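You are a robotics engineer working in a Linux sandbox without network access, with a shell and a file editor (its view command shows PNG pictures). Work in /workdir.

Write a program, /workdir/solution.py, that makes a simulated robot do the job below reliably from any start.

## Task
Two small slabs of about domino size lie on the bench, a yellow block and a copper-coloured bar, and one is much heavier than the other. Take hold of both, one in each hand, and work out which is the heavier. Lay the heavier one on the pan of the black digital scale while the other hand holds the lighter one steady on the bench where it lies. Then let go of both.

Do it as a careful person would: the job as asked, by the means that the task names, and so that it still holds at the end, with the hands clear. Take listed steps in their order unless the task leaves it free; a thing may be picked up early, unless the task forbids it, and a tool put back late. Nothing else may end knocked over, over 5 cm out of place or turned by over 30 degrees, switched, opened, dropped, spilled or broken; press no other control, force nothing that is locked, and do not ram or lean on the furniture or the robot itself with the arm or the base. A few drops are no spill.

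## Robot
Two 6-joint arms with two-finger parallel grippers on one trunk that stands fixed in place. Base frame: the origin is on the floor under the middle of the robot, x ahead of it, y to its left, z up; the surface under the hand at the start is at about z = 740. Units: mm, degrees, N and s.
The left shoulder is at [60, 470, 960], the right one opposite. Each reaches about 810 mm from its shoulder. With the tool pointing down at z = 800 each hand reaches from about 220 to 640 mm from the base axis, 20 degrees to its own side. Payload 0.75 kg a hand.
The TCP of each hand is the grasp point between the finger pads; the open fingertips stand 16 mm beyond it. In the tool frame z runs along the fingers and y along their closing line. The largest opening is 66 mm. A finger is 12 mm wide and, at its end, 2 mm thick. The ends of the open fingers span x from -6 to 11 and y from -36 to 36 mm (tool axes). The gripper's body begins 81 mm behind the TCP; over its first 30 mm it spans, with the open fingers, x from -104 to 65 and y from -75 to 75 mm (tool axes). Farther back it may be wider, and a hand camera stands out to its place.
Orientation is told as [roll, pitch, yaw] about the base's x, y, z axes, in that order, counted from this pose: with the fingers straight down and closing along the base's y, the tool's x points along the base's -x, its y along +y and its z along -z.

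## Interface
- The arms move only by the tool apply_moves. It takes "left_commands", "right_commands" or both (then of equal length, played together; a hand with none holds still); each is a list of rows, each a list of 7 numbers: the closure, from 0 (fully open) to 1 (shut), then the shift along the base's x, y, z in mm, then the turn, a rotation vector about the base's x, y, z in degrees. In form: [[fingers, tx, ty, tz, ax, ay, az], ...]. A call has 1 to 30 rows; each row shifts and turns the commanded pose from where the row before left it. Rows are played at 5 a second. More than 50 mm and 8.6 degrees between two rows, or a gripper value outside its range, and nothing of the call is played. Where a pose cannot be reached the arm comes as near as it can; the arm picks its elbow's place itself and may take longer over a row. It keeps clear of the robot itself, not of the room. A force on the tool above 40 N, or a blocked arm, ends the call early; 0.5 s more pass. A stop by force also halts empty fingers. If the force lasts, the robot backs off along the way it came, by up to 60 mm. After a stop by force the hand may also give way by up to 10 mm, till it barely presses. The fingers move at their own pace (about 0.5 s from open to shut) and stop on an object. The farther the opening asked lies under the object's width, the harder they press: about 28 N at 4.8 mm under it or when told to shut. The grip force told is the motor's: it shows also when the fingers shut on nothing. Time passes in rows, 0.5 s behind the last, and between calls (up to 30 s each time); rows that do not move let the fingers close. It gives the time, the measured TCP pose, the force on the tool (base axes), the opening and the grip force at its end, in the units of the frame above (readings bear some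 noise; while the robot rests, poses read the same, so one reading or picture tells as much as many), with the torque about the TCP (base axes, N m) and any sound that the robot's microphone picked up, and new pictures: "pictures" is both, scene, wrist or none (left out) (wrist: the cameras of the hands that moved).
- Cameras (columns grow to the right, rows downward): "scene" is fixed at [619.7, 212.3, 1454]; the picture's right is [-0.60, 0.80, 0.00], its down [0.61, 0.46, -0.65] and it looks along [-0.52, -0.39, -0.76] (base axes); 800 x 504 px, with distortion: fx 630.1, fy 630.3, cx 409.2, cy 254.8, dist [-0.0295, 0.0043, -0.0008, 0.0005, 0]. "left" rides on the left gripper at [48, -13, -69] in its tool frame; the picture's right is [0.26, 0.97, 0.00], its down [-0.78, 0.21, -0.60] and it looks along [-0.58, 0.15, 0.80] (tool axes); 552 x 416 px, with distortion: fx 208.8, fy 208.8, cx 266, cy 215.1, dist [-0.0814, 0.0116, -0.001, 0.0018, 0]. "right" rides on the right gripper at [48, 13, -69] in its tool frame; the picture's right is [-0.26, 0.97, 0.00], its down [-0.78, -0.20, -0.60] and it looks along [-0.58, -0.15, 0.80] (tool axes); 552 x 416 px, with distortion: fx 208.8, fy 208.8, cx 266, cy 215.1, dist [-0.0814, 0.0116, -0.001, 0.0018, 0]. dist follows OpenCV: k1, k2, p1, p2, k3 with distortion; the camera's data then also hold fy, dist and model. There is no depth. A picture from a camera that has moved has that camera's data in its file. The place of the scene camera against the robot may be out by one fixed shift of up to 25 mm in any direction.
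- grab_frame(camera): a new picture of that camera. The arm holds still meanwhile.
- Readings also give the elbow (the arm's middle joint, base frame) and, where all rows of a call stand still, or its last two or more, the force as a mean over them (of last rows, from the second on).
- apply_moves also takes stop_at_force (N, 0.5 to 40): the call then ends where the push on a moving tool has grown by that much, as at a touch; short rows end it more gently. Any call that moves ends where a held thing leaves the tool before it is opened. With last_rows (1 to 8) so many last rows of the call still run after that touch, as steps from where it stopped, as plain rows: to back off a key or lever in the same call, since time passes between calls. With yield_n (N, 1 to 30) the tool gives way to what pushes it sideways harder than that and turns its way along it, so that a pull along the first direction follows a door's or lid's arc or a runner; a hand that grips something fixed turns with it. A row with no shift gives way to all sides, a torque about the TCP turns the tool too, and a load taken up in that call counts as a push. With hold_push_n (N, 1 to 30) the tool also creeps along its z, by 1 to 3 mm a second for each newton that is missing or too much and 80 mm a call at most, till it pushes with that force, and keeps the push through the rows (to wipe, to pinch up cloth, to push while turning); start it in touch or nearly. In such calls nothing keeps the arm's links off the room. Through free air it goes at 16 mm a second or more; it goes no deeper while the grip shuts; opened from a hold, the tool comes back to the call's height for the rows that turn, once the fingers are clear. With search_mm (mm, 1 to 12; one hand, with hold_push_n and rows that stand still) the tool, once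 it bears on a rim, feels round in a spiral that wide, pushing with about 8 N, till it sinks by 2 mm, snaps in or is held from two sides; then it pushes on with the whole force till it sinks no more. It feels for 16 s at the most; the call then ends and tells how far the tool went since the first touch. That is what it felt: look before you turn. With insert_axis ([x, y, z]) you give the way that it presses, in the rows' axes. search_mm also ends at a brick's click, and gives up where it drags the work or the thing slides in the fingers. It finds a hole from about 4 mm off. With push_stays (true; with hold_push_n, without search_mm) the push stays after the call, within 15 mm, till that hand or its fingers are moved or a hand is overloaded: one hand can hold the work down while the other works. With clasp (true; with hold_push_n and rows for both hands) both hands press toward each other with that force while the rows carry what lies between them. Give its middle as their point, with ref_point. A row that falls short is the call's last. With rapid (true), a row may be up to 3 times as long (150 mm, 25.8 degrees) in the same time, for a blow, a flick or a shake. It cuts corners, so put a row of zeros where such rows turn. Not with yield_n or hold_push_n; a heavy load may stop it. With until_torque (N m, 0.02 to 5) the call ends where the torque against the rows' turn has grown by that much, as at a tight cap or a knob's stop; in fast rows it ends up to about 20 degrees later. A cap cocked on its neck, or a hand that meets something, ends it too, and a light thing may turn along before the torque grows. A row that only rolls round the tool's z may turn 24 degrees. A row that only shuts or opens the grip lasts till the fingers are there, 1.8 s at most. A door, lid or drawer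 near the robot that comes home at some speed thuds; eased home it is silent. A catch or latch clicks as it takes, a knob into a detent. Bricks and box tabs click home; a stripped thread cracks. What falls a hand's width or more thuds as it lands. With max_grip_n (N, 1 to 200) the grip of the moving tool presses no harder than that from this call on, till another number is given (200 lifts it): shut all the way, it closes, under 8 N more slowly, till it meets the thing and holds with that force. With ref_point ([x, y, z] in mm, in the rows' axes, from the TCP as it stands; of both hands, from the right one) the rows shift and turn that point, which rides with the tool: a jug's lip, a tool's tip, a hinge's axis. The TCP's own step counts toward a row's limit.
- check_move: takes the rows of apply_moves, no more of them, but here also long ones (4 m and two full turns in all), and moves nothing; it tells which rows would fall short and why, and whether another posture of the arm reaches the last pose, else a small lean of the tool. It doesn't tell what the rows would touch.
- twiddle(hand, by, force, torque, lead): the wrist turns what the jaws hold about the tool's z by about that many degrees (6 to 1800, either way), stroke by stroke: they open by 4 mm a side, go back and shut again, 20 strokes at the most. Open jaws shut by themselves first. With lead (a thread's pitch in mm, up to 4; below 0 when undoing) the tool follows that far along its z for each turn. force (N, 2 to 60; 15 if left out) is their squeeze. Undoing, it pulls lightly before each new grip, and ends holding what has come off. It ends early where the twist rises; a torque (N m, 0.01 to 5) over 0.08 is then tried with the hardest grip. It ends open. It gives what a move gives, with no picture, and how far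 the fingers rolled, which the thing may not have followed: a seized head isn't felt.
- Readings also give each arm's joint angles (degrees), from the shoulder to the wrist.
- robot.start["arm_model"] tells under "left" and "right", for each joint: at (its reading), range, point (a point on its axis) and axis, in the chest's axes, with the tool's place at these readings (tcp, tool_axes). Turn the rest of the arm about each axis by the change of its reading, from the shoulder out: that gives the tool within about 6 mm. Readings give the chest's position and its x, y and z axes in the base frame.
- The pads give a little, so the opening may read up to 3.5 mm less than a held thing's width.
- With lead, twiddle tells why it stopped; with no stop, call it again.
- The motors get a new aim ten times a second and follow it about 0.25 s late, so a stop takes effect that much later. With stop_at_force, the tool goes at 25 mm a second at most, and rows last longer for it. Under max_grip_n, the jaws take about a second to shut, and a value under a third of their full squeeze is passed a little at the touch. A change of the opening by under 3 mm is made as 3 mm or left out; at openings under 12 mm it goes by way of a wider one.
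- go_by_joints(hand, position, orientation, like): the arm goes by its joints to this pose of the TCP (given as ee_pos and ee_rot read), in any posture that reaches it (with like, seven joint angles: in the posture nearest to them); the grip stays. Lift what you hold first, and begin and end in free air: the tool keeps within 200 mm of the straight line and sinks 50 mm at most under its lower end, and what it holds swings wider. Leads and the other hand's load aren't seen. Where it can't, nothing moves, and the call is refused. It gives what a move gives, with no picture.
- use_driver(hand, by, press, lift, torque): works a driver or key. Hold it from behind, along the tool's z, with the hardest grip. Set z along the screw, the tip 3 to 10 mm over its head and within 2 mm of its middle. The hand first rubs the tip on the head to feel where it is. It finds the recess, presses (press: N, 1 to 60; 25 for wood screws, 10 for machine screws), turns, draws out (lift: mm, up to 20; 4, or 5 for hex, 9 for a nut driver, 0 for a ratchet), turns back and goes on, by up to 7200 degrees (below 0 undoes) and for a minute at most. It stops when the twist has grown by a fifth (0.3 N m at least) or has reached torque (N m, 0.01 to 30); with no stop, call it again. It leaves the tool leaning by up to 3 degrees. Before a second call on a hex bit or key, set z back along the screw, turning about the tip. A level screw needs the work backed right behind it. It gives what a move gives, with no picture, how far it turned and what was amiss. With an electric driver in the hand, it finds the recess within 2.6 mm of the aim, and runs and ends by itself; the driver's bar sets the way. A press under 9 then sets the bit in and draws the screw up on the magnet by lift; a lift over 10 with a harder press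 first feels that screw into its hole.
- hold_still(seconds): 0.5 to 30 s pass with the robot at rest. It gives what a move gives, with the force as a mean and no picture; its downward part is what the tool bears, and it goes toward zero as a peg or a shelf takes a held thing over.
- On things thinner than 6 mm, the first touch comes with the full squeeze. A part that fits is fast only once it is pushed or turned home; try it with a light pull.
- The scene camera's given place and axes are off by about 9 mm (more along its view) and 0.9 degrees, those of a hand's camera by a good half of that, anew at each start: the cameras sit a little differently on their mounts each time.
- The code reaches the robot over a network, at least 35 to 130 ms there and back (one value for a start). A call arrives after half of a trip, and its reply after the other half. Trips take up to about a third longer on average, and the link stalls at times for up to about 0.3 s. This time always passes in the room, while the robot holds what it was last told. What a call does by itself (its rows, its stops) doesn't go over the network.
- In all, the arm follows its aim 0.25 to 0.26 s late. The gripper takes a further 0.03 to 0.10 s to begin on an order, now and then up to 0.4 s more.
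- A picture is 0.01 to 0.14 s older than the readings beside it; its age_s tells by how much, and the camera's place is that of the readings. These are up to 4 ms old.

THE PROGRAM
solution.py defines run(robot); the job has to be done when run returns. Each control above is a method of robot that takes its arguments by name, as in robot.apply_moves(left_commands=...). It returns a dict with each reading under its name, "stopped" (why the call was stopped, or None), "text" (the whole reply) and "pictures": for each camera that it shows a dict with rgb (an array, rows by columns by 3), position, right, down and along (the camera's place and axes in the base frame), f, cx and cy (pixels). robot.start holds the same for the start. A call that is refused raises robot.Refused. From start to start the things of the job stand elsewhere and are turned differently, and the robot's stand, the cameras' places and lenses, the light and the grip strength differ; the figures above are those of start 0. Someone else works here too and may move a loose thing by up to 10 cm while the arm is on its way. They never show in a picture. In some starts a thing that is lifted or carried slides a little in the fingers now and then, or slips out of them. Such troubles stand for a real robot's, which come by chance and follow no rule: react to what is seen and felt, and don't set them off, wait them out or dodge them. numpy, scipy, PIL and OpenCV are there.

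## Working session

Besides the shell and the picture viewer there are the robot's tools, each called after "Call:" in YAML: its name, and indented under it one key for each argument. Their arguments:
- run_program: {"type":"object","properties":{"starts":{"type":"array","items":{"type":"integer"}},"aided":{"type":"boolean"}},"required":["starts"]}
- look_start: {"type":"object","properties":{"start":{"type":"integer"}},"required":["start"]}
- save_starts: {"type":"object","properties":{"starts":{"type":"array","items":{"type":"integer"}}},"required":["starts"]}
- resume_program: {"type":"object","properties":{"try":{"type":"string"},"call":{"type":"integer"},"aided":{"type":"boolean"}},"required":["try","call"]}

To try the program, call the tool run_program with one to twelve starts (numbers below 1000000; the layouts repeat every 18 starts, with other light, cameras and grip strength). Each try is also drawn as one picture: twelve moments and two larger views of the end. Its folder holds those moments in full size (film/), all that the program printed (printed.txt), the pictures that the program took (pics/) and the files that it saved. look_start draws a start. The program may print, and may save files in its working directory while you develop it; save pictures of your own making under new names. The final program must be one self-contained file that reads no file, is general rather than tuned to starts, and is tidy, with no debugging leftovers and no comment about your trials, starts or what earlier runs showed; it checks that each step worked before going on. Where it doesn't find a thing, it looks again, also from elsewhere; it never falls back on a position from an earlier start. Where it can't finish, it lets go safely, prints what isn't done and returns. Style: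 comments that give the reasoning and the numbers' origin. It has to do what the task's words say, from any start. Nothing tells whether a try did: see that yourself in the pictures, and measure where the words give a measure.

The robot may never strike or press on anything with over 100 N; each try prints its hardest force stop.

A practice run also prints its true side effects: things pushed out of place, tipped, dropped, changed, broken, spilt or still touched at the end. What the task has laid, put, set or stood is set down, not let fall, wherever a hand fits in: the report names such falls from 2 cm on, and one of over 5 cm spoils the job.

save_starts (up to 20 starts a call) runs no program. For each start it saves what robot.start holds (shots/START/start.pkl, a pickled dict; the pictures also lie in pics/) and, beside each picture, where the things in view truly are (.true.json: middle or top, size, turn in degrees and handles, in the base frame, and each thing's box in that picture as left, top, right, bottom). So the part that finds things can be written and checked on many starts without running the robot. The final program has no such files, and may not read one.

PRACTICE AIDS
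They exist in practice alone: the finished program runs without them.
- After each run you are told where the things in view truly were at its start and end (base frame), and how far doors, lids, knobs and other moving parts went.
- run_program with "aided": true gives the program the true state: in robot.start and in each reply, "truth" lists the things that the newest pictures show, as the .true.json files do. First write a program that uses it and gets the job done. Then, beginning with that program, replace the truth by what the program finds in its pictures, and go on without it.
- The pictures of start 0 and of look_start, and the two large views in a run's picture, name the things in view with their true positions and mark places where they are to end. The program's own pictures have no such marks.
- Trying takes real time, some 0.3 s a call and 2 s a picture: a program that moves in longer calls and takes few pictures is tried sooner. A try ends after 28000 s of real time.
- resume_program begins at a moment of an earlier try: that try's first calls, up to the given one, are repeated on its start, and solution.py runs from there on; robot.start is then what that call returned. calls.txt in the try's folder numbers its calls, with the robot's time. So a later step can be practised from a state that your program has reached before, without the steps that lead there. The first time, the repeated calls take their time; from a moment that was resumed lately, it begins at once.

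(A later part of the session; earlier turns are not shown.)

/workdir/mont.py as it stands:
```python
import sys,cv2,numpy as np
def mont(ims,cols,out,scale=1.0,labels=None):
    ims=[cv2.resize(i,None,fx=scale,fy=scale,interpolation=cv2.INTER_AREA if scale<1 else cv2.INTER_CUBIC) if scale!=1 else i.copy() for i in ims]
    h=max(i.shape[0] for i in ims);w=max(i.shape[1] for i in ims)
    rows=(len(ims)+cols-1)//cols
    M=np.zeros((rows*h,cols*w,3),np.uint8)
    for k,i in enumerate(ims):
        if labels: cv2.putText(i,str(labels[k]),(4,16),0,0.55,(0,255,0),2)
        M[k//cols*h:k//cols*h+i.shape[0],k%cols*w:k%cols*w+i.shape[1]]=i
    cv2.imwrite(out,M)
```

Call:
run_program:
  starts: [324,325,331,334,336,338]

```text
start 324: the program ran to its end; ended at 333 s after 340 calls; force stops 0; side effects: none; picture: runs/017_start324/film.png
truly, at the start (base frame, mm): beeswax block middle [348.0, 80.0, 747.0], turned -139.0 degrees; copper ingot middle [275.0, -339.0, 744.0], turned 16.0 degrees; kitchen scale pan top [408.0, -106.0, 758.0], turned -90.0 degrees; water bottle middle [588.0, -443.0, 899.0], turned 90.0 degrees; lid middle [588.0, -443.0, 1053.0], turned 90.0 degrees; kitchen scale middle [390.0, -106.0, 749.0], turned -90.0 degrees; kitchen scale tare button middle [304.0, -161.0, 759.0], slid to -0.0 (shut 0.0, open 2.0); long plastic wrapper middle [605.0, -263.0, 743.0], its own corners [[644.0, -413.0, 746.0], [588.0, -110.0, 740.0], [563.0, -114.0, 742.0], [619.0, -416.0, 740.0]], 100% lying open; black pin vice middle [670.0, -479.0, 752.0], turned 90.0 degrees; flat file middle [678.0, -386.0, 748.0], turned 90.0 degrees; part stripped red wire middle [744.0, -436.0, 742.0], turned 90.0 degrees; red and yellow snack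 bag middle [663.0, -81.0, 753.0]; soldering tweezers leaf middle [698.0, -643.0, 745.0], turned to -0.0 degrees (shut 0.0, open 2.0); brass rod middle [798.0, -371.0, 741.0], turned 90.0 degrees; dapping punch middle [816.0, -331.0, 750.0], turned 90.0 degrees; crumpled tissue middle [749.0, -161.0, 745.0], its own corners [[770.0, -222.0, 740.0], [810.0, -158.0, 750.0], [731.0, -101.0, 742.0], [686.0, -159.0, 740.0]], 92% lying open
truly, at the end (base frame, mm): beeswax block middle [346.0, 80.0, 747.0], turned -141.0 degrees; copper ingot middle [411.0, -100.0, 762.0], turned -104.0 degrees; kitchen scale pan top [408.0, -106.0, 758.0], turned -90.0 degrees; kitchen scale tare button middle [304.0, -161.0, 759.0], slid to -0.0 (shut 0.0, open 2.0); lid middle [588.0, -443.0, 1053.0], turned 90.0 degrees; water bottle middle [588.0, -443.0, 899.0], turned 90.0 degrees; kitchen scale middle [390.0, -106.0, 749.0], turned -90.0 degrees; long plastic wrapper middle [605.0, -263.0, 743.0], its own corners [[644.0, -413.0, 746.0], [588.0, -110.0, 740.0], [563.0, -114.0, 742.0], [619.0, -416.0, 740.0]], 100% lying open; brass filigree ornament middle [647.0, -240.0, 749.0], turned 82.0 degrees
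truly, parts that move: kitchen scale tare button slides from 0 (shut) to 2 (open) mm: -0 at the start, -0 to -0 on the way, -0 at the end; soldering tweezers leaf turns from 0 (shut) to 2 (open) degrees: -0 at the start, -0 to -0 on the way, -0 at the end; desk lamp switch slides from 0 (shut) to 2 (open) mm: -0 at the start, -0 to -0 on the way, -0 at the end
TEST pushed copper bar [ 266. -328.   15.] -> [ 214. -273.   -4.]
hefted: copper bar 0.83 N, yellow block 0.11 N
done: the copper bar lies on the scale
calls 340 t 333.0

start 325: the program ran to its end; ended at 154 s after 138 calls; force stops 0; side effects: none; picture: runs/017_start325/film.png
truly, at the start (base frame, mm): beeswax block middle [243.0, 238.0, 747.0], turned 45.0 degrees; copper ingot middle [246.0, -234.0, 744.0], turned 3.0 degrees; kitchen scale pan top [408.0, 35.0, 758.0], turned -90.0 degrees; kitchen scale middle [390.0, 35.0, 749.0], turned -90.0 degrees; kitchen scale tare button middle [304.0, -20.0, 759.0], slid to -0.0 (shut 0.0, open 2.0); long plastic wrapper middle [605.0, -213.0, 743.0], its own corners [[644.0, -363.0, 746.0], [588.0, -60.0, 740.0], [563.0, -64.0, 742.0], [619.0, -366.0, 740.0]], 100% lying open; lid middle [588.0, -393.0, 1053.0], turned 90.0 degrees; red and yellow snack bag middle [663.0, -31.0, 753.0]; water bottle middle [588.0, -393.0, 899.0], turned 90.0 degrees; brass filigree ornament middle [647.0, -190.0, 749.0], turned 82.0 degrees; desk lamp middle [609.0, 525.0, 968.0], turned 90.0 degrees; striped tissue pack middle [743.0, 41.0, 768.0]; steel parts cup middle [720.0, 355.0, 758.0], turned 90.0 degrees
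truly, at the end (base frame, mm): beeswax block middle [243.0, 238.0, 747.0], turned 45.0 degrees; copper ingot middle [160.0, -272.0, 744.0], turned -1.0 degrees; kitchen scale pan top [408.0, 35.0, 758.0], turned -90.0 degrees; lid middle [588.0, -393.0, 1053.0], turned 90.0 degrees; water bottle middle [588.0, -393.0, 899.0], turned 90.0 degrees; desk lamp middle [609.0, 525.0, 968.0], turned 90.0 degrees; kitchen scale tare button middle [304.0, -20.0, 759.0], slid to -0.0 (shut 0.0, open 2.0); kitchen scale middle [390.0, 35.0, 749.0], turned -90.0 degrees; long plastic wrapper middle [605.0, -213.0, 743.0], its own corners [[644.0, -363.0, 746.0], [588.0, -60.0, 740.0], [563.0, -64.0, 742.0], [619.0, -366.0, 740.0]], 100% lying open
truly, parts that move: kitchen scale tare button slides from 0 (shut) to 2 (open) mm: -0 at the start, -0 to -0 on the way, -0 at the end; soldering tweezers leaf turns from 0 (shut) to 2 (open) degrees: -0 at the start, -0 to -0 on the way, -0 at the end
the copper bar was not found
not done: find the things; take hold of both slabs; tell which is heavier; lay the heavier on the scale; let go of the lighter
calls 138 t 153.8

start 331: the program ran to its end; ended at 379 s after 376 calls; force stops 0; side effects: none; picture: runs/017_start331/film.png
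truly, at the start (base frame, mm): beeswax block middle [399.0, 5.0, 747.0], turned 53.0 degrees; copper ingot middle [279.0, -321.0, 744.0], turned 30.0 degrees; kitchen scale pan top [408.0, -122.0, 758.0], turned -90.0 degrees; kitchen scale tare button middle [304.0, -177.0, 759.0], slid to -0.0 (shut 0.0, open 2.0); lid middle [588.0, -393.0, 1053.0], turned 90.0 degrees; water bottle middle [588.0, -393.0, 899.0], turned 90.0 degrees; kitchen scale middle [390.0, -122.0, 749.0], turned -90.0 degrees; long plastic wrapper middle [605.0, -213.0, 743.0], its own corners [[644.0, -363.0, 746.0], [588.0, -60.0, 740.0], [563.0, -64.0, 742.0], [619.0, -366.0, 740.0]], 100% lying open; brass filigree ornament middle [647.0, -190.0, 749.0], turned 82.0 degrees; flat file middle [678.0, -336.0, 748.0], turned 90.0 degrees; black pin vice middle [670.0, -429.0, 752.0], turned 90.0 degrees
truly, at the end (base frame, mm): beeswax block middle [399.0, 3.0, 747.0], turned 51.0 degrees; copper ingot middle [401.0, -120.0, 762.0], turned -85.0 degrees; kitchen scale pan top [408.0, -122.0, 758.0], turned -90.0 degrees; kitchen scale tare button middle [304.0, -177.0, 759.0], slid to -0.0 (shut 0.0, open 2.0); lid middle [588.0, -393.0, 1053.0], turned 90.0 degrees; desk lamp middle [609.0, 368.0, 968.0], turned 90.0 degrees; water bottle middle [588.0, -393.0, 899.0], turned 90.0 degrees; kitchen scale middle [390.0, -122.0, 749.0], turned -90.0 degrees; long plastic wrapper middle [605.0, -213.0, 743.0], its own corners [[644.0, -363.0, 746.0], [588.0, -60.0, 740.0], [563.0, -64.0, 742.0], [619.0, -366.0, 740.0]], 100% lying open
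truly, parts that move: kitchen scale tare button slides from 0 (shut) to 2 (open) mm: -0 at the start, -0 to -0 on the way, -0 at the end; desk lamp switch slides from 0 (shut) to 2 (open) mm: -0 at the start, -0 to -0 on the way, -0 at the end
TEST pushed copper bar [ 299. -306.   30.] -> [ 237. -224.   27.]
hefted: copper bar 0.66 N, yellow block -0.09 N
done: the copper bar lies on the scale
calls 376 t 379.1

start 334: the program ran to its end; ended at 14 s after 14 calls; force stops 0; side effects: none; picture: runs/017_start334/film.png
truly, at the start (base frame, mm): beeswax block middle [297.0, 134.0, 747.0], turned 16.0 degrees; copper ingot middle [407.0, -282.0, 744.0], turned 29.0 degrees; kitchen scale pan top [408.0, -35.0, 758.0], turned -90.0 degrees; kitchen scale middle [390.0, -35.0, 749.0], turned -90.0 degrees; lid middle [588.0, -393.0, 1053.0], turned 90.0 degrees; kitchen scale tare button middle [304.0, -90.0, 759.0], slid to -0.0 (shut 0.0, open 2.0); water bottle middle [588.0, -393.0, 899.0], turned 90.0 degrees; red and yellow snack bag middle [663.0, -31.0, 753.0]; long plastic wrapper middle [605.0, -213.0, 743.0], its own corners [[644.0, -363.0, 746.0], [588.0, -60.0, 740.0], [563.0, -64.0, 742.0], [619.0, -366.0, 740.0]], 100% lying open; striped tissue pack middle [743.0, 41.0, 768.0]; brass filigree ornament middle [647.0, -190.0, 749.0], turned 82.0 degrees; flat file middle [678.0, -336.0, 748.0], turned 90.0 degrees; steel parts cup middle [720.0, 285.0, 758.0], turned 90.0 degrees; desk lamp middle [609.0, 455.0, 968.0], turned 90.0 degrees; crumpled tissue middle [749.0, -111.0, 745.0], its own corners [[770.0, -172.0, 740.0], [810.0, -108.0, 750.0], [731.0, -51.0, 742.0], [686.0, -109.0, 740.0]], 92% lying open; black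 pin vice middle [670.0, -429.0, 752.0], turned 90.0 degrees
truly, at the end (base frame, mm): beeswax block middle [297.0, 134.0, 747.0], turned 16.0 degrees; copper ingot middle [407.0, -282.0, 744.0], turned 29.0 degrees; kitchen scale pan top [408.0, -35.0, 758.0], turned -90.0 degrees; kitchen scale tare button middle [304.0, -90.0, 759.0], slid to -0.0 (shut 0.0, open 2.0); water bottle middle [588.0, -393.0, 899.0], turned 90.0 degrees; lid middle [588.0, -393.0, 1053.0], turned 90.0 degrees; kitchen scale middle [390.0, -35.0, 749.0], turned -90.0 degrees; long plastic wrapper middle [605.0, -213.0, 743.0], its own corners [[644.0, -363.0, 746.0], [588.0, -60.0, 740.0], [563.0, -64.0, 742.0], [619.0, -366.0, 740.0]], 100% lying open; desk lamp middle [609.0, 455.0, 968.0], turned 90.0 degrees; brass filigree ornament middle [647.0, -190.0, 749.0], turned 82.0 degrees; flat file middle [678.0, -336.0, 748.0], turned 90.0 degrees; desk lamp switch middle [537.0, 502.0, 762.0], slid to -0.0 (shut 0.0, open 2.0); borax bag middle [729.0, -176.0, 745.0]; part stripped red wire middle [744.0, -386.0, 742.0], turned 90.0 degrees; red and yellow snack bag middle [663.0, -31.0, 753.0]; rusty steel wire stub middle [754.0, -222.0, 741.0], turned 90.0 degrees
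truly, parts that move: kitchen scale tare button slides from 0 (shut) to 2 (open) mm: -0 at the start, -0 to -0 on the way, -0 at the end; desk lamp switch slides from 0 (shut) to 2 (open) mm: -0 at the start, -0 to -0 on the way, -0 at the end; soldering tweezers leaf turns from 0 (shut) to 2 (open) degrees: -0 at the start, -0 to -0 on the way, -0 at the end
Traceback (most recent call last):
  File "solution.py", line 1174, in run
    try: _run(p)
         ~~~~^^^
  File "solution.py", line 1129, in run
    job.carry_out()
    ~~~~~~~~~~~~~^^
  File "solution.py", line 670, in carry_out
    stage()
    ~~~~~^^
  File "solution.py", line 1190, in _find_push
    self.locate(slab)
    ~~~~~~~~~~~^^^^^^
  File "solution.py", line 817, in locate
    slab.floor = self.scale.floor_under(slab.place)
                 ~~~~~~~~~~~~~~~~~~~~~~^^^^^^^^^^^^
  File "solution.py", line 370, in floor_under
    return self.floor if self.beyond(point[:2]) < reach else BENCH_Z
                         ~~~~~~~~~~~^^^^^^^^^^^
  File "solution.py", line 360, in beyond
    return (np.abs(to_local(self.place, points) - middle) - half).max(-1)
                   ~~~~~~~~^^^^^^^^^^^^^^^^^^^^
  File "solution.py", line 85, in to_local
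    return turned(np.asarray(points) - place[:2], -place[2])
                                       ~~~~~^^^^
TypeError: 'NoneType' object is not subscriptable

calls 14 t 14.0

start 336: the program ran to its end; ended at 685 s after 731 calls; force stops 0; side effects: none; picture: runs/017_start336/film.png
truly, at the start (base frame, mm): beeswax block middle [374.0, 53.0, 747.0], turned -106.0 degrees; copper ingot middle [278.0, -245.0, 744.0], turned -104.0 degrees; kitchen scale pan top [408.0, -97.0, 758.0], turned -90.0 degrees; lid middle [588.0, -393.0, 1053.0], turned 90.0 degrees; water bottle middle [588.0, -393.0, 899.0], turned 90.0 degrees; kitchen scale middle [390.0, -97.0, 749.0], turned -90.0 degrees; kitchen scale tare button middle [304.0, -152.0, 759.0], slid to -0.0 (shut 0.0, open 2.0); long plastic wrapper middle [605.0, -213.0, 743.0], its own corners [[644.0, -363.0, 746.0], [588.0, -60.0, 740.0], [563.0, -64.0, 742.0], [619.0, -366.0, 740.0]], 100% lying open; flat file middle [678.0, -336.0, 748.0], turned 90.0 degrees; part stripped red wire middle [744.0, -386.0, 742.0], turned 90.0 degrees; desk lamp middle [609.0, 393.0, 968.0], turned 90.0 degrees; red and yellow snack bag middle [663.0, -31.0, 753.0]; borax bag middle [729.0, -176.0, 745.0]
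truly, at the end (base frame, mm): beeswax block middle [374.0, 53.0, 747.0], turned -106.0 degrees; copper ingot middle [184.0, -258.0, 744.0], turned -108.0 degrees; kitchen scale pan top [408.0, -97.0, 758.0], turned -90.0 degrees; lid middle [588.0, -393.0, 1053.0], turned 90.0 degrees; kitchen scale tare button middle [304.0, -152.0, 759.0], slid to -0.0 (shut 0.0, open 2.0); desk lamp middle [609.0, 393.0, 968.0], turned 90.0 degrees; water bottle middle [588.0, -393.0, 899.0], turned 90.0 degrees; kitchen scale middle [390.0, -97.0, 749.0], turned -90.0 degrees; desk lamp switch middle [537.0, 440.0, 762.0], slid to -0.0 (shut 0.0, open 2.0); long plastic wrapper middle [605.0, -213.0, 743.0], its own corners [[644.0, -363.0, 746.0], [588.0, -60.0, 740.0], [563.0, -64.0, 742.0], [619.0, -366.0, 740.0]], 100% lying open
truly, parts that move: kitchen scale tare button slides from 0 (shut) to 2 (open) mm: -0 at the start, -0 to -0 on the way, -0 at the end; desk lamp switch slides from 0 (shut) to 2 (open) mm: -0 at the start, -0 to -0 on the way, -0 at the end
TEST pushed copper bar [ 282. -232.   76.] -> [ 196. -273.   75.]
copper bar: the fingers shut to 0 mm
copper bar: the right hand has no way to take it for the job
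copper bar: the fingers shut to 0 mm
copper bar: the right hand has no way to take it for the job
copper bar: the right hand has no way to take it for the job
copper bar: the right hand has no way to take it for the job
copper bar: the right hand has no way to take it for the job
copper bar: the right hand has no way to take it for the job
copper bar: the right hand has no way to take it for the job
copper bar: the right hand has no way to take it for the job
no success with the copper bar in 10 tries
not done: take hold of both slabs; tell which is heavier; lay the heavier on the scale; let go of the lighter
calls 731 t 685.2

start 338: the program ran to its end; ended at 142 s after 130 calls; force stops 0; side effects: none; picture: runs/017_start338/film.png
truly, at the start (base frame, mm): beeswax block middle [294.0, 127.0, 747.0], turned 107.0 degrees; copper ingot middle [292.0, -260.0, 744.0], turned -61.0 degrees; kitchen scale pan top [408.0, -34.0, 758.0], turned -90.0 degrees; kitchen scale tare button middle [304.0, -89.0, 759.0], slid to -0.0 (shut 0.0, open 2.0); kitchen scale middle [390.0, -34.0, 749.0], turned -90.0 degrees; water bottle middle [588.0, -393.0, 899.0], turned 90.0 degrees; long plastic wrapper middle [605.0, -213.0, 743.0], its own corners [[644.0, -362.0, 746.0], [588.0, -59.0, 740.0], [563.0, -63.0, 742.0], [620.0, -366.0, 740.0]], 100% lying open; brass filigree ornament middle [647.0, -190.0, 749.0], turned 82.0 degrees; red and yellow snack bag middle [663.0, -31.0, 753.0]; flat file middle [678.0, -336.0, 748.0], turned 90.0 degrees; desk lamp middle [609.0, 456.0, 968.0], turned 90.0 degrees; striped tissue pack middle [743.0, 41.0, 768.0]; steel parts cup middle [720.0, 286.0, 758.0], turned 90.0 degrees; borax bag middle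 [729.0, -175.0, 745.0]; black pin vice middle [670.0, -429.0, 752.0], turned 90.0 degrees; crumpled tissue middle [749.0, -111.0, 745.0], its own corners [[770.0, -172.0, 740.0], [810.0, -108.0, 750.0], [731.0, -50.0, 742.0], [687.0, -109.0, 740.0]], 92% lying open
truly, at the end (base frame, mm): beeswax block middle [294.0, 127.0, 747.0], turned 107.0 degrees; copper ingot middle [184.0, -261.0, 744.0], turned -76.0 degrees; kitchen scale pan top [408.0, -34.0, 758.0], turned -90.0 degrees; desk lamp middle [609.0, 456.0, 968.0], turned 90.0 degrees; water bottle middle [588.0, -393.0, 899.0], turned 90.0 degrees; kitchen scale tare button middle [304.0, -89.0, 759.0], slid to -0.0 (shut 0.0, open 2.0); desk lamp switch middle [537.0, 503.0, 762.0], slid to -0.0 (shut 0.0, open 2.0); kitchen scale middle [390.0, -34.0, 749.0], turned -90.0 degrees; long plastic wrapper middle [605.0, -213.0, 743.0], its own corners [[644.0, -362.0, 746.0], [588.0, -59.0, 740.0], [563.0, -63.0, 742.0], [620.0, -366.0, 740.0]], 100% lying open
truly, parts that move: kitchen scale tare button slides from 0 (shut) to 2 (open) mm: -0 at the start, -0 to -0 on the way, -0 at the end; desk lamp switch slides from 0 (shut) to 2 (open) mm: -0 at the start, -0 to -0 on the way, -0 at the end
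TEST pushed copper bar [ 286. -266.  120.] -> [ 198. -273.  106.]
copper bar: the right hand does not get to [ 195. -299.  795.  152.   30.]
the copper bar lies out of the right hand's reach
not done: take hold of both slabs; tell which is heavier; lay the heavier on the scale; let go of the lighter
calls 130 t 142.2
```

```bash
cd /workdir && awk '/TEST/{f=1} f' runs/017_start336/trace.txt | cut -c1-170 | awk '/search\(,bar/{g=1} g' | head -75
```

```text
  search(,bar,R) = True
  plan_grip(,bar) = None
      #59 t63.0 r n8 g0.00 d[-9.1, 42.4, -59.6, 4.6, 4.1, 52.2] -> tip[195.6, -271.1, 841.9] rot[0.1, -35.5, 160.5] F[-10.3, -6.1, 1.1] gap66.0 
  go(R,[193.0, -269.4, 840.0, 160.8, 35.0],10) = None
      #60 t63.0 grab_frame {'camera': 'right'}
  find(bar,v,[187.1, -286.4, 70.8],45.00) = [193.7, -280.0, 71.4]
      #61 t64.1 r n2 g0.00 d[1.4, 1.0, -46.9, 0.0, 0.0, 0.0] -> tip[199.9, -268.0, 797.9] rot[-0.6, -35.1, 161.6] F[5.0, 1.5, 6.2] gap66.0 
  go(R,[197.0, -270.1, 795.0, 161.4, 35.0],6) = None
      #62 t64.1 grab_frame {'camera': 'right'}
  find(bar,v,[193.7, -280.0, 71.4],45.00) = [192.7, -278.0, 69.3]
      #63 t65.1 r n1 g0.00 d[-2.9, 1.4, -27.9, -0.5, 0.1, -2.0] -> tip[199.3, -266.8, 769.2] rot[0.0, -34.8, 159.3] F[5.2, 0.9, 5.5] gap66.0 
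  go(R,[197.0, -266.6, 770.0, 159.3, 35.0],4) = None
      #64 t65.1 grab_frame {'camera': 'right'}
  find(bar,v,[192.7, -278.0, 69.3],45.00) = [192.0, -277.9, 63.7]
      #65 t66.8 r n3 g1.00 d[0.0, 0.0, 0.0, 0.0, 0.0, 0.0] -> tip[197.5, -267.0, 767.2] rot[-0.2, -34.9, 159.5] F[5.0, 2.9, 3.9] gap0.0 
      #66 t67.5 r n1 g1.00 d[-0.7, -1.4, 2.8, -0.1, 0.2, -5.7] -> tip[193.9, -268.3, 765.8] rot[1.0, -35.9, 153.9] F[7.8, 5.4, -5.6] gap0.0 
      #67 t68.3 r n1 g1.00 d[3.1, 0.5, 4.2, 0.0, 0.0, 0.0] -> tip[192.7, -270.0, 767.0] rot[2.2, -36.2, 152.5] F[-2.2, 1.7, -11.3] gap0.0 
      #68 t69.0 r n1 g1.00 d[4.3, 2.2, 3.0, 0.0, 0.0, 0.0] -> tip[195.1, -269.3, 769.6] rot[2.5, -36.3, 152.3] F[-5.5, -1.1, -10.8] gap0.0 
  go(R,[197.0, -267.9, 770.0, 153.7, 35.0]) = None
      #69 t70.0 r n2 g1.00 d[1.9, 1.5, -14.6, 0.0, 0.0, 0.0] -> tip[201.7, -265.2, 763.1] rot[1.2, -35.7, 153.0] F[-7.6, -4.6, 6.7] gap0.0 
      #70 t71.0 r n2 g1.00 d[-4.7, -2.7, -8.1, 0.0, 0.0, 0.0] -> tip[202.9, -264.2, 755.7] rot[0.3, -35.2, 153.4] F[5.6, 1.4, 5.2] gap0.0 
      #71 t71.7 r n1 g1.00 d[-5.9, -3.7, -0.7, 0.0, 0.0, 0.0] -> tip[196.2, -267.9, 753.3] rot[0.6, -35.4, 153.1] F[7.1, 1.8, 1.9] gap0.0 
  go(R,[197.0, -267.9, 755.0, 153.7, 35.0]) = None
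      #72 t72.5 r n1 g1.00 d[0.0, 0.0, -1.6, 0.0, 0.0, 0.0] -> tip[195.6, -268.1, 752.7] rot[0.4, -35.3, 153.3] F[6.8, 1.4, 4.2] gap0.0 
      #73 t73.3 r n1 g1.00 d[0.0, 0.0, -1.6, 0.0, 0.0, 0.0] -> tip[195.2, -268.3, 751.7] rot[0.4, -35.3, 153.4] F[2.6, 0.8, 6.1] gap0.0 
      #74 t74.0 r n1 g1.00 d[0.0, 0.0, -1.6, 0.0, 0.0, 0.0] -> tip[195.1, -268.6, 749.8] rot[0.4, -35.3, 153.4] F[3.0, 2.4, 6.3] gap0.0 
      #75 t74.8 r n1 g1.00 d[0.0, 0.0, -1.6, 0.0, 0.0, 0.0] -> tip[194.9, -268.6, 748.8] rot[0.4, -35.3, 153.4] F[4.5, 1.7, 6.8] gap0.0 
      #76 t75.5 r n1 g1.00 d[0.0, 0.0, -1.6, 0.0, 0.0, 0.0] -> tip[193.9, -269.2, 746.7] rot[0.6, -35.4, 153.4] F[0.7, -0.4, 7.2] gap0.0 
      #77 t76.3 r n1 g1.00 d[0.0, 0.0, -1.6, 0.0, 0.0, 0.0] -> tip[194.1, -268.7, 745.8] rot[0.5, -35.3, 153.3] F[1.1, 0.8, 5.9] gap0.0 
      #78 t77.1 r n1 g1.00 d[0.0, 0.0, -1.6, 0.0, 0.0, 0.0] -> tip[193.5, -269.3, 743.4] rot[0.6, -35.4, 153.2] F[-0.7, -1.6, 7.1] gap0.0 
      #79 t77.8 r n1 g1.00 d[0.0, 0.0, -1.6, 0.0, 0.0, 0.0] -> tip[192.7, -269.7, 741.3] rot[0.7, -35.5, 153.2] F[-2.3, -1.4, 7.6] gap0.0 
      #80 t78.6 r n1 g1.00 d[0.0, 0.0, -1.6, 0.0, 0.0, 0.0] -> tip[192.9, -269.6, 740.7] rot[0.6, -35.5, 153.3] F[-1.3, -1.0, 8.5] gap0.0 
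      #81 t79.3 r n1 g1.00 d[0.0, 0.0, -1.6, 0.0, 0.0, 0.0] -> tip[192.7, -269.3, 740.3] rot[0.5, -35.6, 153.4] F[-1.4, -2.9, 13.2] gap0.0 
      #82 t80.1 r n1 g1.00 d[0.0, 0.0, -1.6, 0.0, 0.0, 0.0] -> tip[192.9, -269.0, 739.8] rot[0.3, -35.7, 153.4] F[-1.2, -6.4, 20.7] gap0.0 
  sink_to(R,725.00) = (True,17.60)
      #83 t80.9 r n1 g1.00 d[0.0, 0.0, 2.0, 0.0, 0.0, 0.0] -> tip[193.0, -268.8, 739.7] rot[0.3, -35.7, 153.3] F[-1.0, -2.0, 11.3] gap0.0 
      #84 t81.6 r n1 g1.00 d[0.0, 0.0, 2.0, 0.0, 0.0, 0.0] -> tip[193.1, -269.3, 739.5] rot[0.4, -35.6, 153.3] F[-1.1, -1.1, 6.0] gap0.0 
  ease_off(R,11.10) = None
      #85 t83.8 r n8 g1.00 d[40.0, 0.0, 0.0, 0.0, 0.0, 0.0] -> tip[230.1, -269.6, 739.6] rot[0.6, -35.4, 153.4] F[-10.0, -4.5, 6.3] gap0.0 
      #86 t84.5 r n1 g1.00 d[0.0, 0.0, 2.0, 0.0, 0.0, 0.0] -> tip[230.0, -270.0, 739.8] rot[0.9, -35.6, 153.3] F[-10.6, -2.9, 3.4] gap0.0 
      #87 t85.3 r n1 g1.00 d[0.0, 0.0, 2.0, 0.0, 0.0, 0.0] -> tip[229.4, -270.5, 740.5] rot[1.2, -35.8, 152.9] F[-5.9, -1.3, -2.2] gap0.0 
  ease_off(R,0.50) = None
      #88 t86.7 r n3 g0.70 d[0.0, 0.0, 0.0, 0.0, 0.0, 0.0] -> tip[229.5, -270.6, 740.5] rot[1.2, -35.8, 153.0] F[-2.0, 0.3, -3.2] gap20.1 
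      #89 t87.6 r n2 g0.70 d[0.0, 0.0, 30.0, 0.0, 0.0, 0.0] -> tip[230.6, -269.8, 765.5] rot[1.6, -35.9, 152.8] F[7.5, 5.2, -10.9] gap20.1 
      #90 t88.4 r n1 g0.70 d[0.0, 0.0, 5.0, 0.0, 0.0, 0.0] -> tip[230.9, -270.0, 770.2] rot[1.6, -35.9, 152.8] F[6.3, 4.7, -11.2] gap20.1 
  release(,R) = None
      #91 t89.7 r n4 g0.70 d[0.0, 0.0, 100.0, 0.0, 0.0, 0.0] -> tip[228.9, -270.5, 868.2] rot[2.2, -36.3, 152.4] F[-2.6, 0.1, -10.9] gap20.1 
      #92 t90.5 r n1 g0.70 d[0.0, 0.0, 3.0, 0.0, 0.0, 0.0] -> tip[229.6, -270.1, 871.8] rot[2.3, -36.3, 152.4] F[-1.5, -1.0, -10.0] gap20.1 
      #93 t91.9 r n3 g0.00 d[0.0, 0.0, 0.0, 0.0, 0.0, 0.0] -> tip[230.1, -270.3, 873.1] rot[2.2, -36.3, 152.4] F[0.2, 0.7, -8.0] gap66.0 
      #94 t95.6 r n16 g0.00 d[-15.3, -6.7, 28.6, -19.3, -5.0, -104.0] -> tip[224.4, -282.0, 905.8] rot[-1.4, -10.5, 50.5] F[-6.1, -9.4, -4.6] gap66.0 
  go(R,[221.9, -279.3, 900.0, 49.7, 12.0]) = None
      #95 t95.6 grab_frame {'camera': 'right'}
  find(bar,v,[230.1, -269.6, 63.7],170) = [199.4, -267.1, 86.5]
  search(,bar,R) = True
  draw_clear(,bar,[1.0, 0.0]) = None
      #96 t95.6 grab_frame {'camera': 'scene'}
  find(scale,v,[306.1, -95.1, 0.0],100) = [309.2, -87.1, -1.5]
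  plan_grip(,bar) = ([199.4, -267.1, 740.0, 176.5, 25.0],50.00)
      #97 t100.4 r n19 g0.00 d[-20.3, 14.6, -66.3, 11.6, 5.8, 126.3] -> tip[198.8, -266.8, 841.6] rot[0.1, -25.5, 175.5] F[-9.8, -8.6, 0.8] gap66.0 
  go(R,[199.4, -267.1, 840.0, 176.5, 25.0],10) = None
      #98 t100.4 grab_frame {'camera': 'right'}
  find(bar,v,[199.4, -267.1, 86.5],45.00) = [196.7, -274.4, 72.4]
      #99 t101.5 r n2 g0.00 d[-2.1, -7.7, -46.5, -0.0, -0.5, -13.2] -> tip[199.0, -269.4, 799.6] rot[-0.1, -24.8, 164.1] F[1.5, 2.4, 6.0] gap66.0 
      #100 t102.3 r n1 g0.00 d[-2.0, -4.0, -4.6, 0.0, 0.0, 0.0] -> tip[197.2, -272.4, 793.5] rot[-0.3, -24.7, 163.4] F[2.2, 3.5, 6.3] gap66.0 
  go(R,[197.0, -273.5, 795.0, 162.4, 25.0],6) = None
      #101 t102.3 grab_frame {'camera': 'right'}
  find(bar,v,[196.7, -274.4, 72.4],45.00) = [192.2, -273.1, 72.2]
      #102 t103.2 r n1 g0.00 d[-0.2, 14.2, -23.5, 0.0, 0.0, 0.0] -> tip[194.2, -265.4, 769.6] rot[0.4, -25.1, 162.7] F[-7.9, -7.5, 6.2] gap66.0 
      #103 t104.0 r n1 g0.00 d[2.8, 7.2, 0.4, 0.0, 0.0, 0.0] -> tip[198.1, -257.4, 768.1] rot[0.1, -24.8, 163.1] F[-8.3, -8.1, 3.4] gap66.0 
  go(R,[197.0, -258.2, 770.0, 162.2, 25.0],4) = None
      #104 t104.0 grab_frame {'camera': 'right'}
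  find(bar,v,[192.2, -273.1, 72.2],45.00) = [191.6, -270.5, 70.8]
      #105 t105.3 r n3 g0.00 d[0.0, 0.0, 0.0, 0.0, 0.0, 0.0] -> tip[198.5, -256.9, 768.2] rot[0.0, -24.8, 163.2] F[-7.3, -8.1, 4.2] gap66.0 
      #106 t106.1 r n1 g0.00 d[-1.5, 1.5, 1.8, 0.1, 0.2, -2.4] -> tip[197.6, -253.7, 769.0] rot[0.3, -25.2, 160.9] F[0.8, -0.9, 1.5] gap66.0 
  go(R,[197.0, -255.1, 770.0, 160.8, 25.0]) = None
```

```bash
cd /workdir && awk '/TEST/{f=1} f' runs/017_start338/trace.txt | cut -c1-170 | awk '/find\(bar/{g=1} g' | head -60
```

```text
  find(bar,v,[285.6, -265.9, 120.1],170) = None
      #83 t88.3 grab_frame {'camera': 'scene'}
  find(bar,v) = None
      #84 t91.0 r n8 g0.00 d[-18.2, 24.7, -3.7, 0.5, -1.2, -50.2] -> tip[247.3, -265.9, 894.2] rot[-0.3, -20.0, -7.9] F[-3.8, -12.0, -3.8] gap66.0 
  go(R,[249.5, -260.9, 900.0, -7.9, 20.0]) = None
      #85 t91.0 grab_frame {'camera': 'right'}
  find(bar,v,[285.6, -265.9, 120.1],170) = None
      #86 t95.0 r n16 g0.00 d[31.3, -0.6, 5.2, 5.3, -4.6, 111.5] -> tip[272.8, -260.0, 899.9] rot[0.9, -28.0, 103.1] F[-12.3, -3.5, -2.5] gap66.0 
  go(R,[274.6, -261.1, 900.0, 103.5, 28.0]) = None
      #87 t95.0 grab_frame {'camera': 'right'}
  find(bar,v,[260.0, -200.0],170) = None
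      #88 t98.3 r n12 g0.00 d[6.0, -73.0, 0.7, -24.0, 9.4, -72.5] -> tip[277.7, -337.0, 900.1] rot[-0.2, -0.2, 31.8] F[-11.8, -6.1, -4.1] gap66.0 
  go(R,[277.8, -339.3, 900.0, 31.0, 0.0]) = None
      #89 t98.3 grab_frame {'camera': 'right'}
  find(bar,v,[260.0, -350.0],170) = [195.0, -283.4, 107.2]
  search(,bar,R) = True
  plan_grip(,bar) = None
      #90 t102.8 r n18 g0.00 d[-78.0, 43.2, -60.9, 24.8, 1.0, 120.4] -> tip[198.6, -291.6, 842.5] rot[0.7, -30.3, 150.6] F[-9.6, -6.4, 0.0] gap66.0 
  go(R,[197.0, -289.7, 840.0, 152.2, 30.0],10) = None
      #91 t102.8 grab_frame {'camera': 'right'}
  find(bar,v,[195.0, -283.4, 107.2],45.00) = [189.9, -282.1, 106.9]
      #92 t104.0 r n2 g0.00 d[-3.5, -7.7, -47.5, 0.0, 0.0, 0.0] -> tip[200.1, -293.9, 811.8] rot[0.1, -30.2, 151.8] F[3.5, 3.0, 7.5] gap66.0 
      #93 t104.8 r n1 g0.00 d[-5.0, -5.4, -16.8, 0.0, 0.0, 0.0] -> tip[200.0, -294.1, 811.5] rot[0.1, -30.2, 151.7] F[4.0, 1.7, 7.1] gap66.0 
      #94 t105.7 r n1 g0.00 d[-4.9, -5.2, -16.5, 0.0, 0.0, 0.0] -> tip[199.8, -294.3, 811.4] rot[0.2, -30.2, 151.7] F[2.9, 2.2, 8.0] gap66.0 
      #95 t106.5 r n1 g0.00 d[-4.6, -5.0, -16.4, 0.0, 0.0, 0.0] -> tip[199.6, -294.5, 811.2] rot[0.2, -30.2, 151.6] F[2.7, 1.9, 6.7] gap66.0 
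      #96 t107.3 r n1 g0.00 d[-4.4, -4.9, -16.2, 0.0, 0.0, 0.0] -> tip[199.4, -294.7, 811.1] rot[0.2, -30.2, 151.6] F[2.6, 1.8, 7.0] gap66.0 
      #97 t108.1 r n1 g0.00 d[-4.2, -4.7, -16.1, 0.0, 0.0, 0.0] -> tip[199.3, -294.8, 811.0] rot[0.3, -30.2, 151.6] F[1.3, 1.9, 6.1] gap66.0 
      #98 t108.9 r n1 g0.00 d[-4.1, -4.5, -16.0, 0.0, 0.0, 0.0] -> tip[199.0, -294.9, 810.9] rot[0.3, -30.3, 151.6] F[1.8, 1.5, 6.3] gap66.0 
      #99 t109.7 r n1 g0.00 d[-3.9, -4.4, -15.9, 0.0, 0.0, 0.0] -> tip[198.9, -295.2, 810.9] rot[0.3, -30.3, 151.5] F[0.8, 0.9, 6.2] gap66.0 
      #100 t110.5 r n1 g0.00 d[-3.7, -4.1, -15.9, 0.0, 0.0, 0.0] -> tip[198.8, -295.2, 810.8] rot[0.3, -30.3, 151.5] F[0.8, 0.4, 6.0] gap66.0 
      #101 t111.3 r n1 g0.00 d[-3.6, -4.1, -15.8, 0.0, 0.0, 0.0] -> tip[198.6, -295.3, 810.7] rot[0.4, -30.3, 151.5] F[1.0, 0.6, 6.2] gap66.0 
PRINT copper bar: the right hand does not get to [ 195. -299.  795.  152.   30.]
      #102 t112.1 r n2 g0.00 d[0.0, 0.0, 30.0, 0.0, 0.0, 0.0] -> tip[198.5, -295.4, 810.6] rot[0.4, -30.3, 151.5] F[-1.7, -0.1, 3.3] gap66.0 
      #103 t113.2 r n2 g0.00 d[0.0, 0.0, 30.1, 0.0, 0.0, 0.0] -> tip[193.3, -297.6, 834.5] rot[2.1, -31.3, 150.5] F[-3.0, -1.0, -11.3] gap66.0 
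      #104 t114.0 r n1 g0.00 d[0.0, 0.0, 6.2, 0.0, 0.0, 0.0] -> tip[192.9, -297.9, 840.6] rot[2.1, -31.3, 150.5] F[-3.2, 0.9, -11.1] gap66.0 
  release(,R) = None
      #105 t115.0 r n1 g0.00 d[0.0, 0.0, 19.4, 0.0, 0.0, 0.0] -> tip[193.4, -297.8, 859.6] rot[2.1, -31.3, 150.5] F[-3.0, 0.0, -11.1] gap66.0 
      #106 t116.2 r n3 g0.00 d[0.0, 0.0, 0.0, 0.0, 0.0, 0.0] -> tip[193.6, -297.6, 860.2] rot[2.0, -31.3, 150.6] F[-1.7, 0.7, -11.8] gap66.0 
      #107 t117.0 r n1 g0.00 d[0.0, 0.0, 17.8, 0.0, 0.0, 0.0] -> tip[195.1, -296.9, 877.2] rot[2.0, -31.3, 150.5] F[-2.8, -0.6, -11.2] gap66.0 
      #108 t120.4 r n14 g0.00 d[96.3, 248.9, 41.8, -11.8, -4.6, -91.0] -> tip[300.9, -52.9, 920.0] rot[-1.3, -14.2, 61.5] F[-7.5, -16.0, -4.0] gap66.0 
  go(R,[297.8, -48.9, 918.0, 60.5, 16.0]) = None
      #109 t120.4 grab_frame {'camera': 'right'}
  find(scale,v,[309.7, -27.7, 5.0],170) = [317.7, -29.7, 5.0]
  search(,scale,R) = True
      #110 t121.9 r n3 g0.00 d[18.6, 25.6, -72.1, 2.2, 0.2, -1.5] -> tip[317.1, -25.4, 847.7] rot[-0.3, -15.1, 60.2] F[-8.5, -15.1, 1.8] gap66.0 
  go(R,[319.5, -26.7, 848.0, 59.7, 16.0]) = None
      #111 t121.9 grab_frame {'camera': 'right'}
  find(scale,v,[317.7, -29.7, 5.0],45.00) = [309.2, -27.8, 5.0]
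      #112 t123.2 r n2 g0.00 d[0.0, 0.0, 30.3, 0.0, 0.0, 0.0] -> tip[316.9, -26.6, 856.8] rot[-0.3, -13.4, 60.0] F[-1.8, -1.9, -9.5] gap66.0 
      #113 t124.0 r n1 g0.00 d[0.0, 0.0, 21.2, 0.0, 0.0, 0.0] -> tip[317.7, -25.5, 876.9] rot[-0.3, -13.5, 59.8] F[-1.5, -2.5, -8.8] gap66.0 
      #114 t126.6 r n10 g0.00 d[-129.4, -268.8, 23.1, -1.3, 0.8, 20.6] -> tip[191.9, -288.0, 925.1] rot[0.2, -14.4, 80.2] F[7.8, 10.2, 1.4] gap66.0 
      #115 t127.4 r n1 g0.00 d[-4.0, -5.9, -25.1, -2.4, 0.2, 0.1] -> tip[186.6, -296.2, 905.9] rot[0.0, -12.8, 80.3] F[1.0, -0.8, 8.0] gap66.0 
  go(R,[187.8, -294.6, 900.0, 80.3, 12.0]) = None
      #116 t127.4 grab_frame {'camera': 'right'}
  find(bar,v,[189.9, -282.1, 106.9],170) = None
      #117 t127.4 grab_frame {'camera': 'scene'}
  find(bar,v) = None
      #118 t129.0 r n2 g0.00 d[-3.2, -23.8, -6.1, 7.1, -1.2, 0.0] -> tip[182.4, -318.5, 896.2] rot[0.3, -19.0, 80.6] F[9.0, 7.2, 3.7] gap66.0 
  go(R,[183.8, -318.0, 900.0, 80.3, 20.0]) = None
      #119 t129.0 grab_frame {'camera': 'right'}
```

```bash
cd /workdir && cat pic_at.py; cat t_replay.py | head -30; python - <<'EOF'
import glob,cv2,json,pickle,numpy as np
from mont import mont
def pic(run,n):
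    L=pickle.load(open(f'runs/{run}/calls.pkl','rb'));p=list(L[n-1][3].values())[0]
    best=min(glob.glob(f'runs/{run}/pics/*_right.json'),key=lambda f:np.linalg.norm(np.array(json.load(open(f))['position'])-p['position']))
    return cv2.imread(best[:-5]+'.png')
ims=[pic('017_start338',n) for n in(82,85,87,89,116,119)]
mont(ims,3,'view/m338.png',0.8,[82,85,87,89,116,119])
EOF
```

```text
# pic_at.py run n... : montage of the pictures taken by the grab_frame calls with these trace numbers
import sys,glob,re,pickle
from PIL import Image
d='runs/'+sys.argv[1]
L=pickle.load(open(d+'/calls.pkl','rb'))
grabs=[i+1 for i,x in enumerate(L) if x[0]=='grab_frame']
files=[f for f in sorted(glob.glob(d+'/pics/*.png'),key=lambda f:int(f.split('/')[-1].split('_')[0])) if not f.split('/')[-1].startswith('000_')]
print(len(grabs),len(files))
fs=[files[grabs.index(int(n))] for n in sys.argv[2:]];print(fs)
ims=[Image.open(f) for f in fs];o=Image.new('RGB',(sum(i.width for i in ims),max(i.height for i in ims)));x=0
for i in ims: o.paste(i,(x,0));x+=i.width
o.save('view/a.png')
# replay recorded hand-camera finds of slabs/scale with the present detector
import sys,glob,re,pickle,json,os
from PIL import Image
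from multiprocessing import Pool
exec(open('src/a_vision.py').read())
exec(open('show.py').read())
from mont import *
from geo import rotm
np.set_printoptions(precision=1,suppress=True,linewidth=200)
def pic(f):
    p=json.load(open(f[:-3]+'json'));p['rgb']=np.array(Image.open(f).convert('RGB'));return p
def cases(d,only_missed):
    L=pickle.load(open(d+'/calls.pkl','rb'))
    grabs=[i+1 for i,x in enumerate(L) if x[0]=='grab_frame']
    files=[f for f in sorted(glob.glob(d+'/pics/*.png'),key=lambda f:int(f.split('/')[-1].split('_')[0])) if not f.split('/')[-1].startswith('000_')]
    def shot(n,h,shift=np.zeros(3)):
        r=next(L[i][2] for i in range(n-1,-1,-1) if h+'_ee_rot' in L[i][2]);R=rotm(r[h+'_ee_rot'])
        return View(pic(files[grabs.index(n)]),R@shift),np.array(r[h+'_ee_pos']),R,r[h+'_finger_gap']
    M={};n=None
    for l in open(d+'/trace.txt'):
        m=re.search(r"#(\d+) .*grab_frame.*'(\w+)'}",l)
        if m:
            n,h=int(m[1]),m[2]
            if h!='scene' and h not in M: M[h]=mount_error([shot(n,h)])
        m=re.search(r"find\((\w+),v,\[([^]]*)\],([\d.]+)\) = (.*)",l)
        if m and h!='scene' and (m[4]=='None' or not only_missed):
            v,tcp,R,gap=shot(n,h,M[h])
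            for s in(-1,1): v.hide(tcp+finger_corners(gap,s,1.6)@R.T)
            yield n,m[1],v,np.array(eval('['+m[2]+']')),float(m[3]),eval(m[4]),(tcp+R@TIP)[2]
def thing(name): return {'block':Slab('b',BLOCK_SIZE,View.yellow),'bar':Slab('c',BAR_SIZE,View.copper),'scale':Scale()}[name]
```

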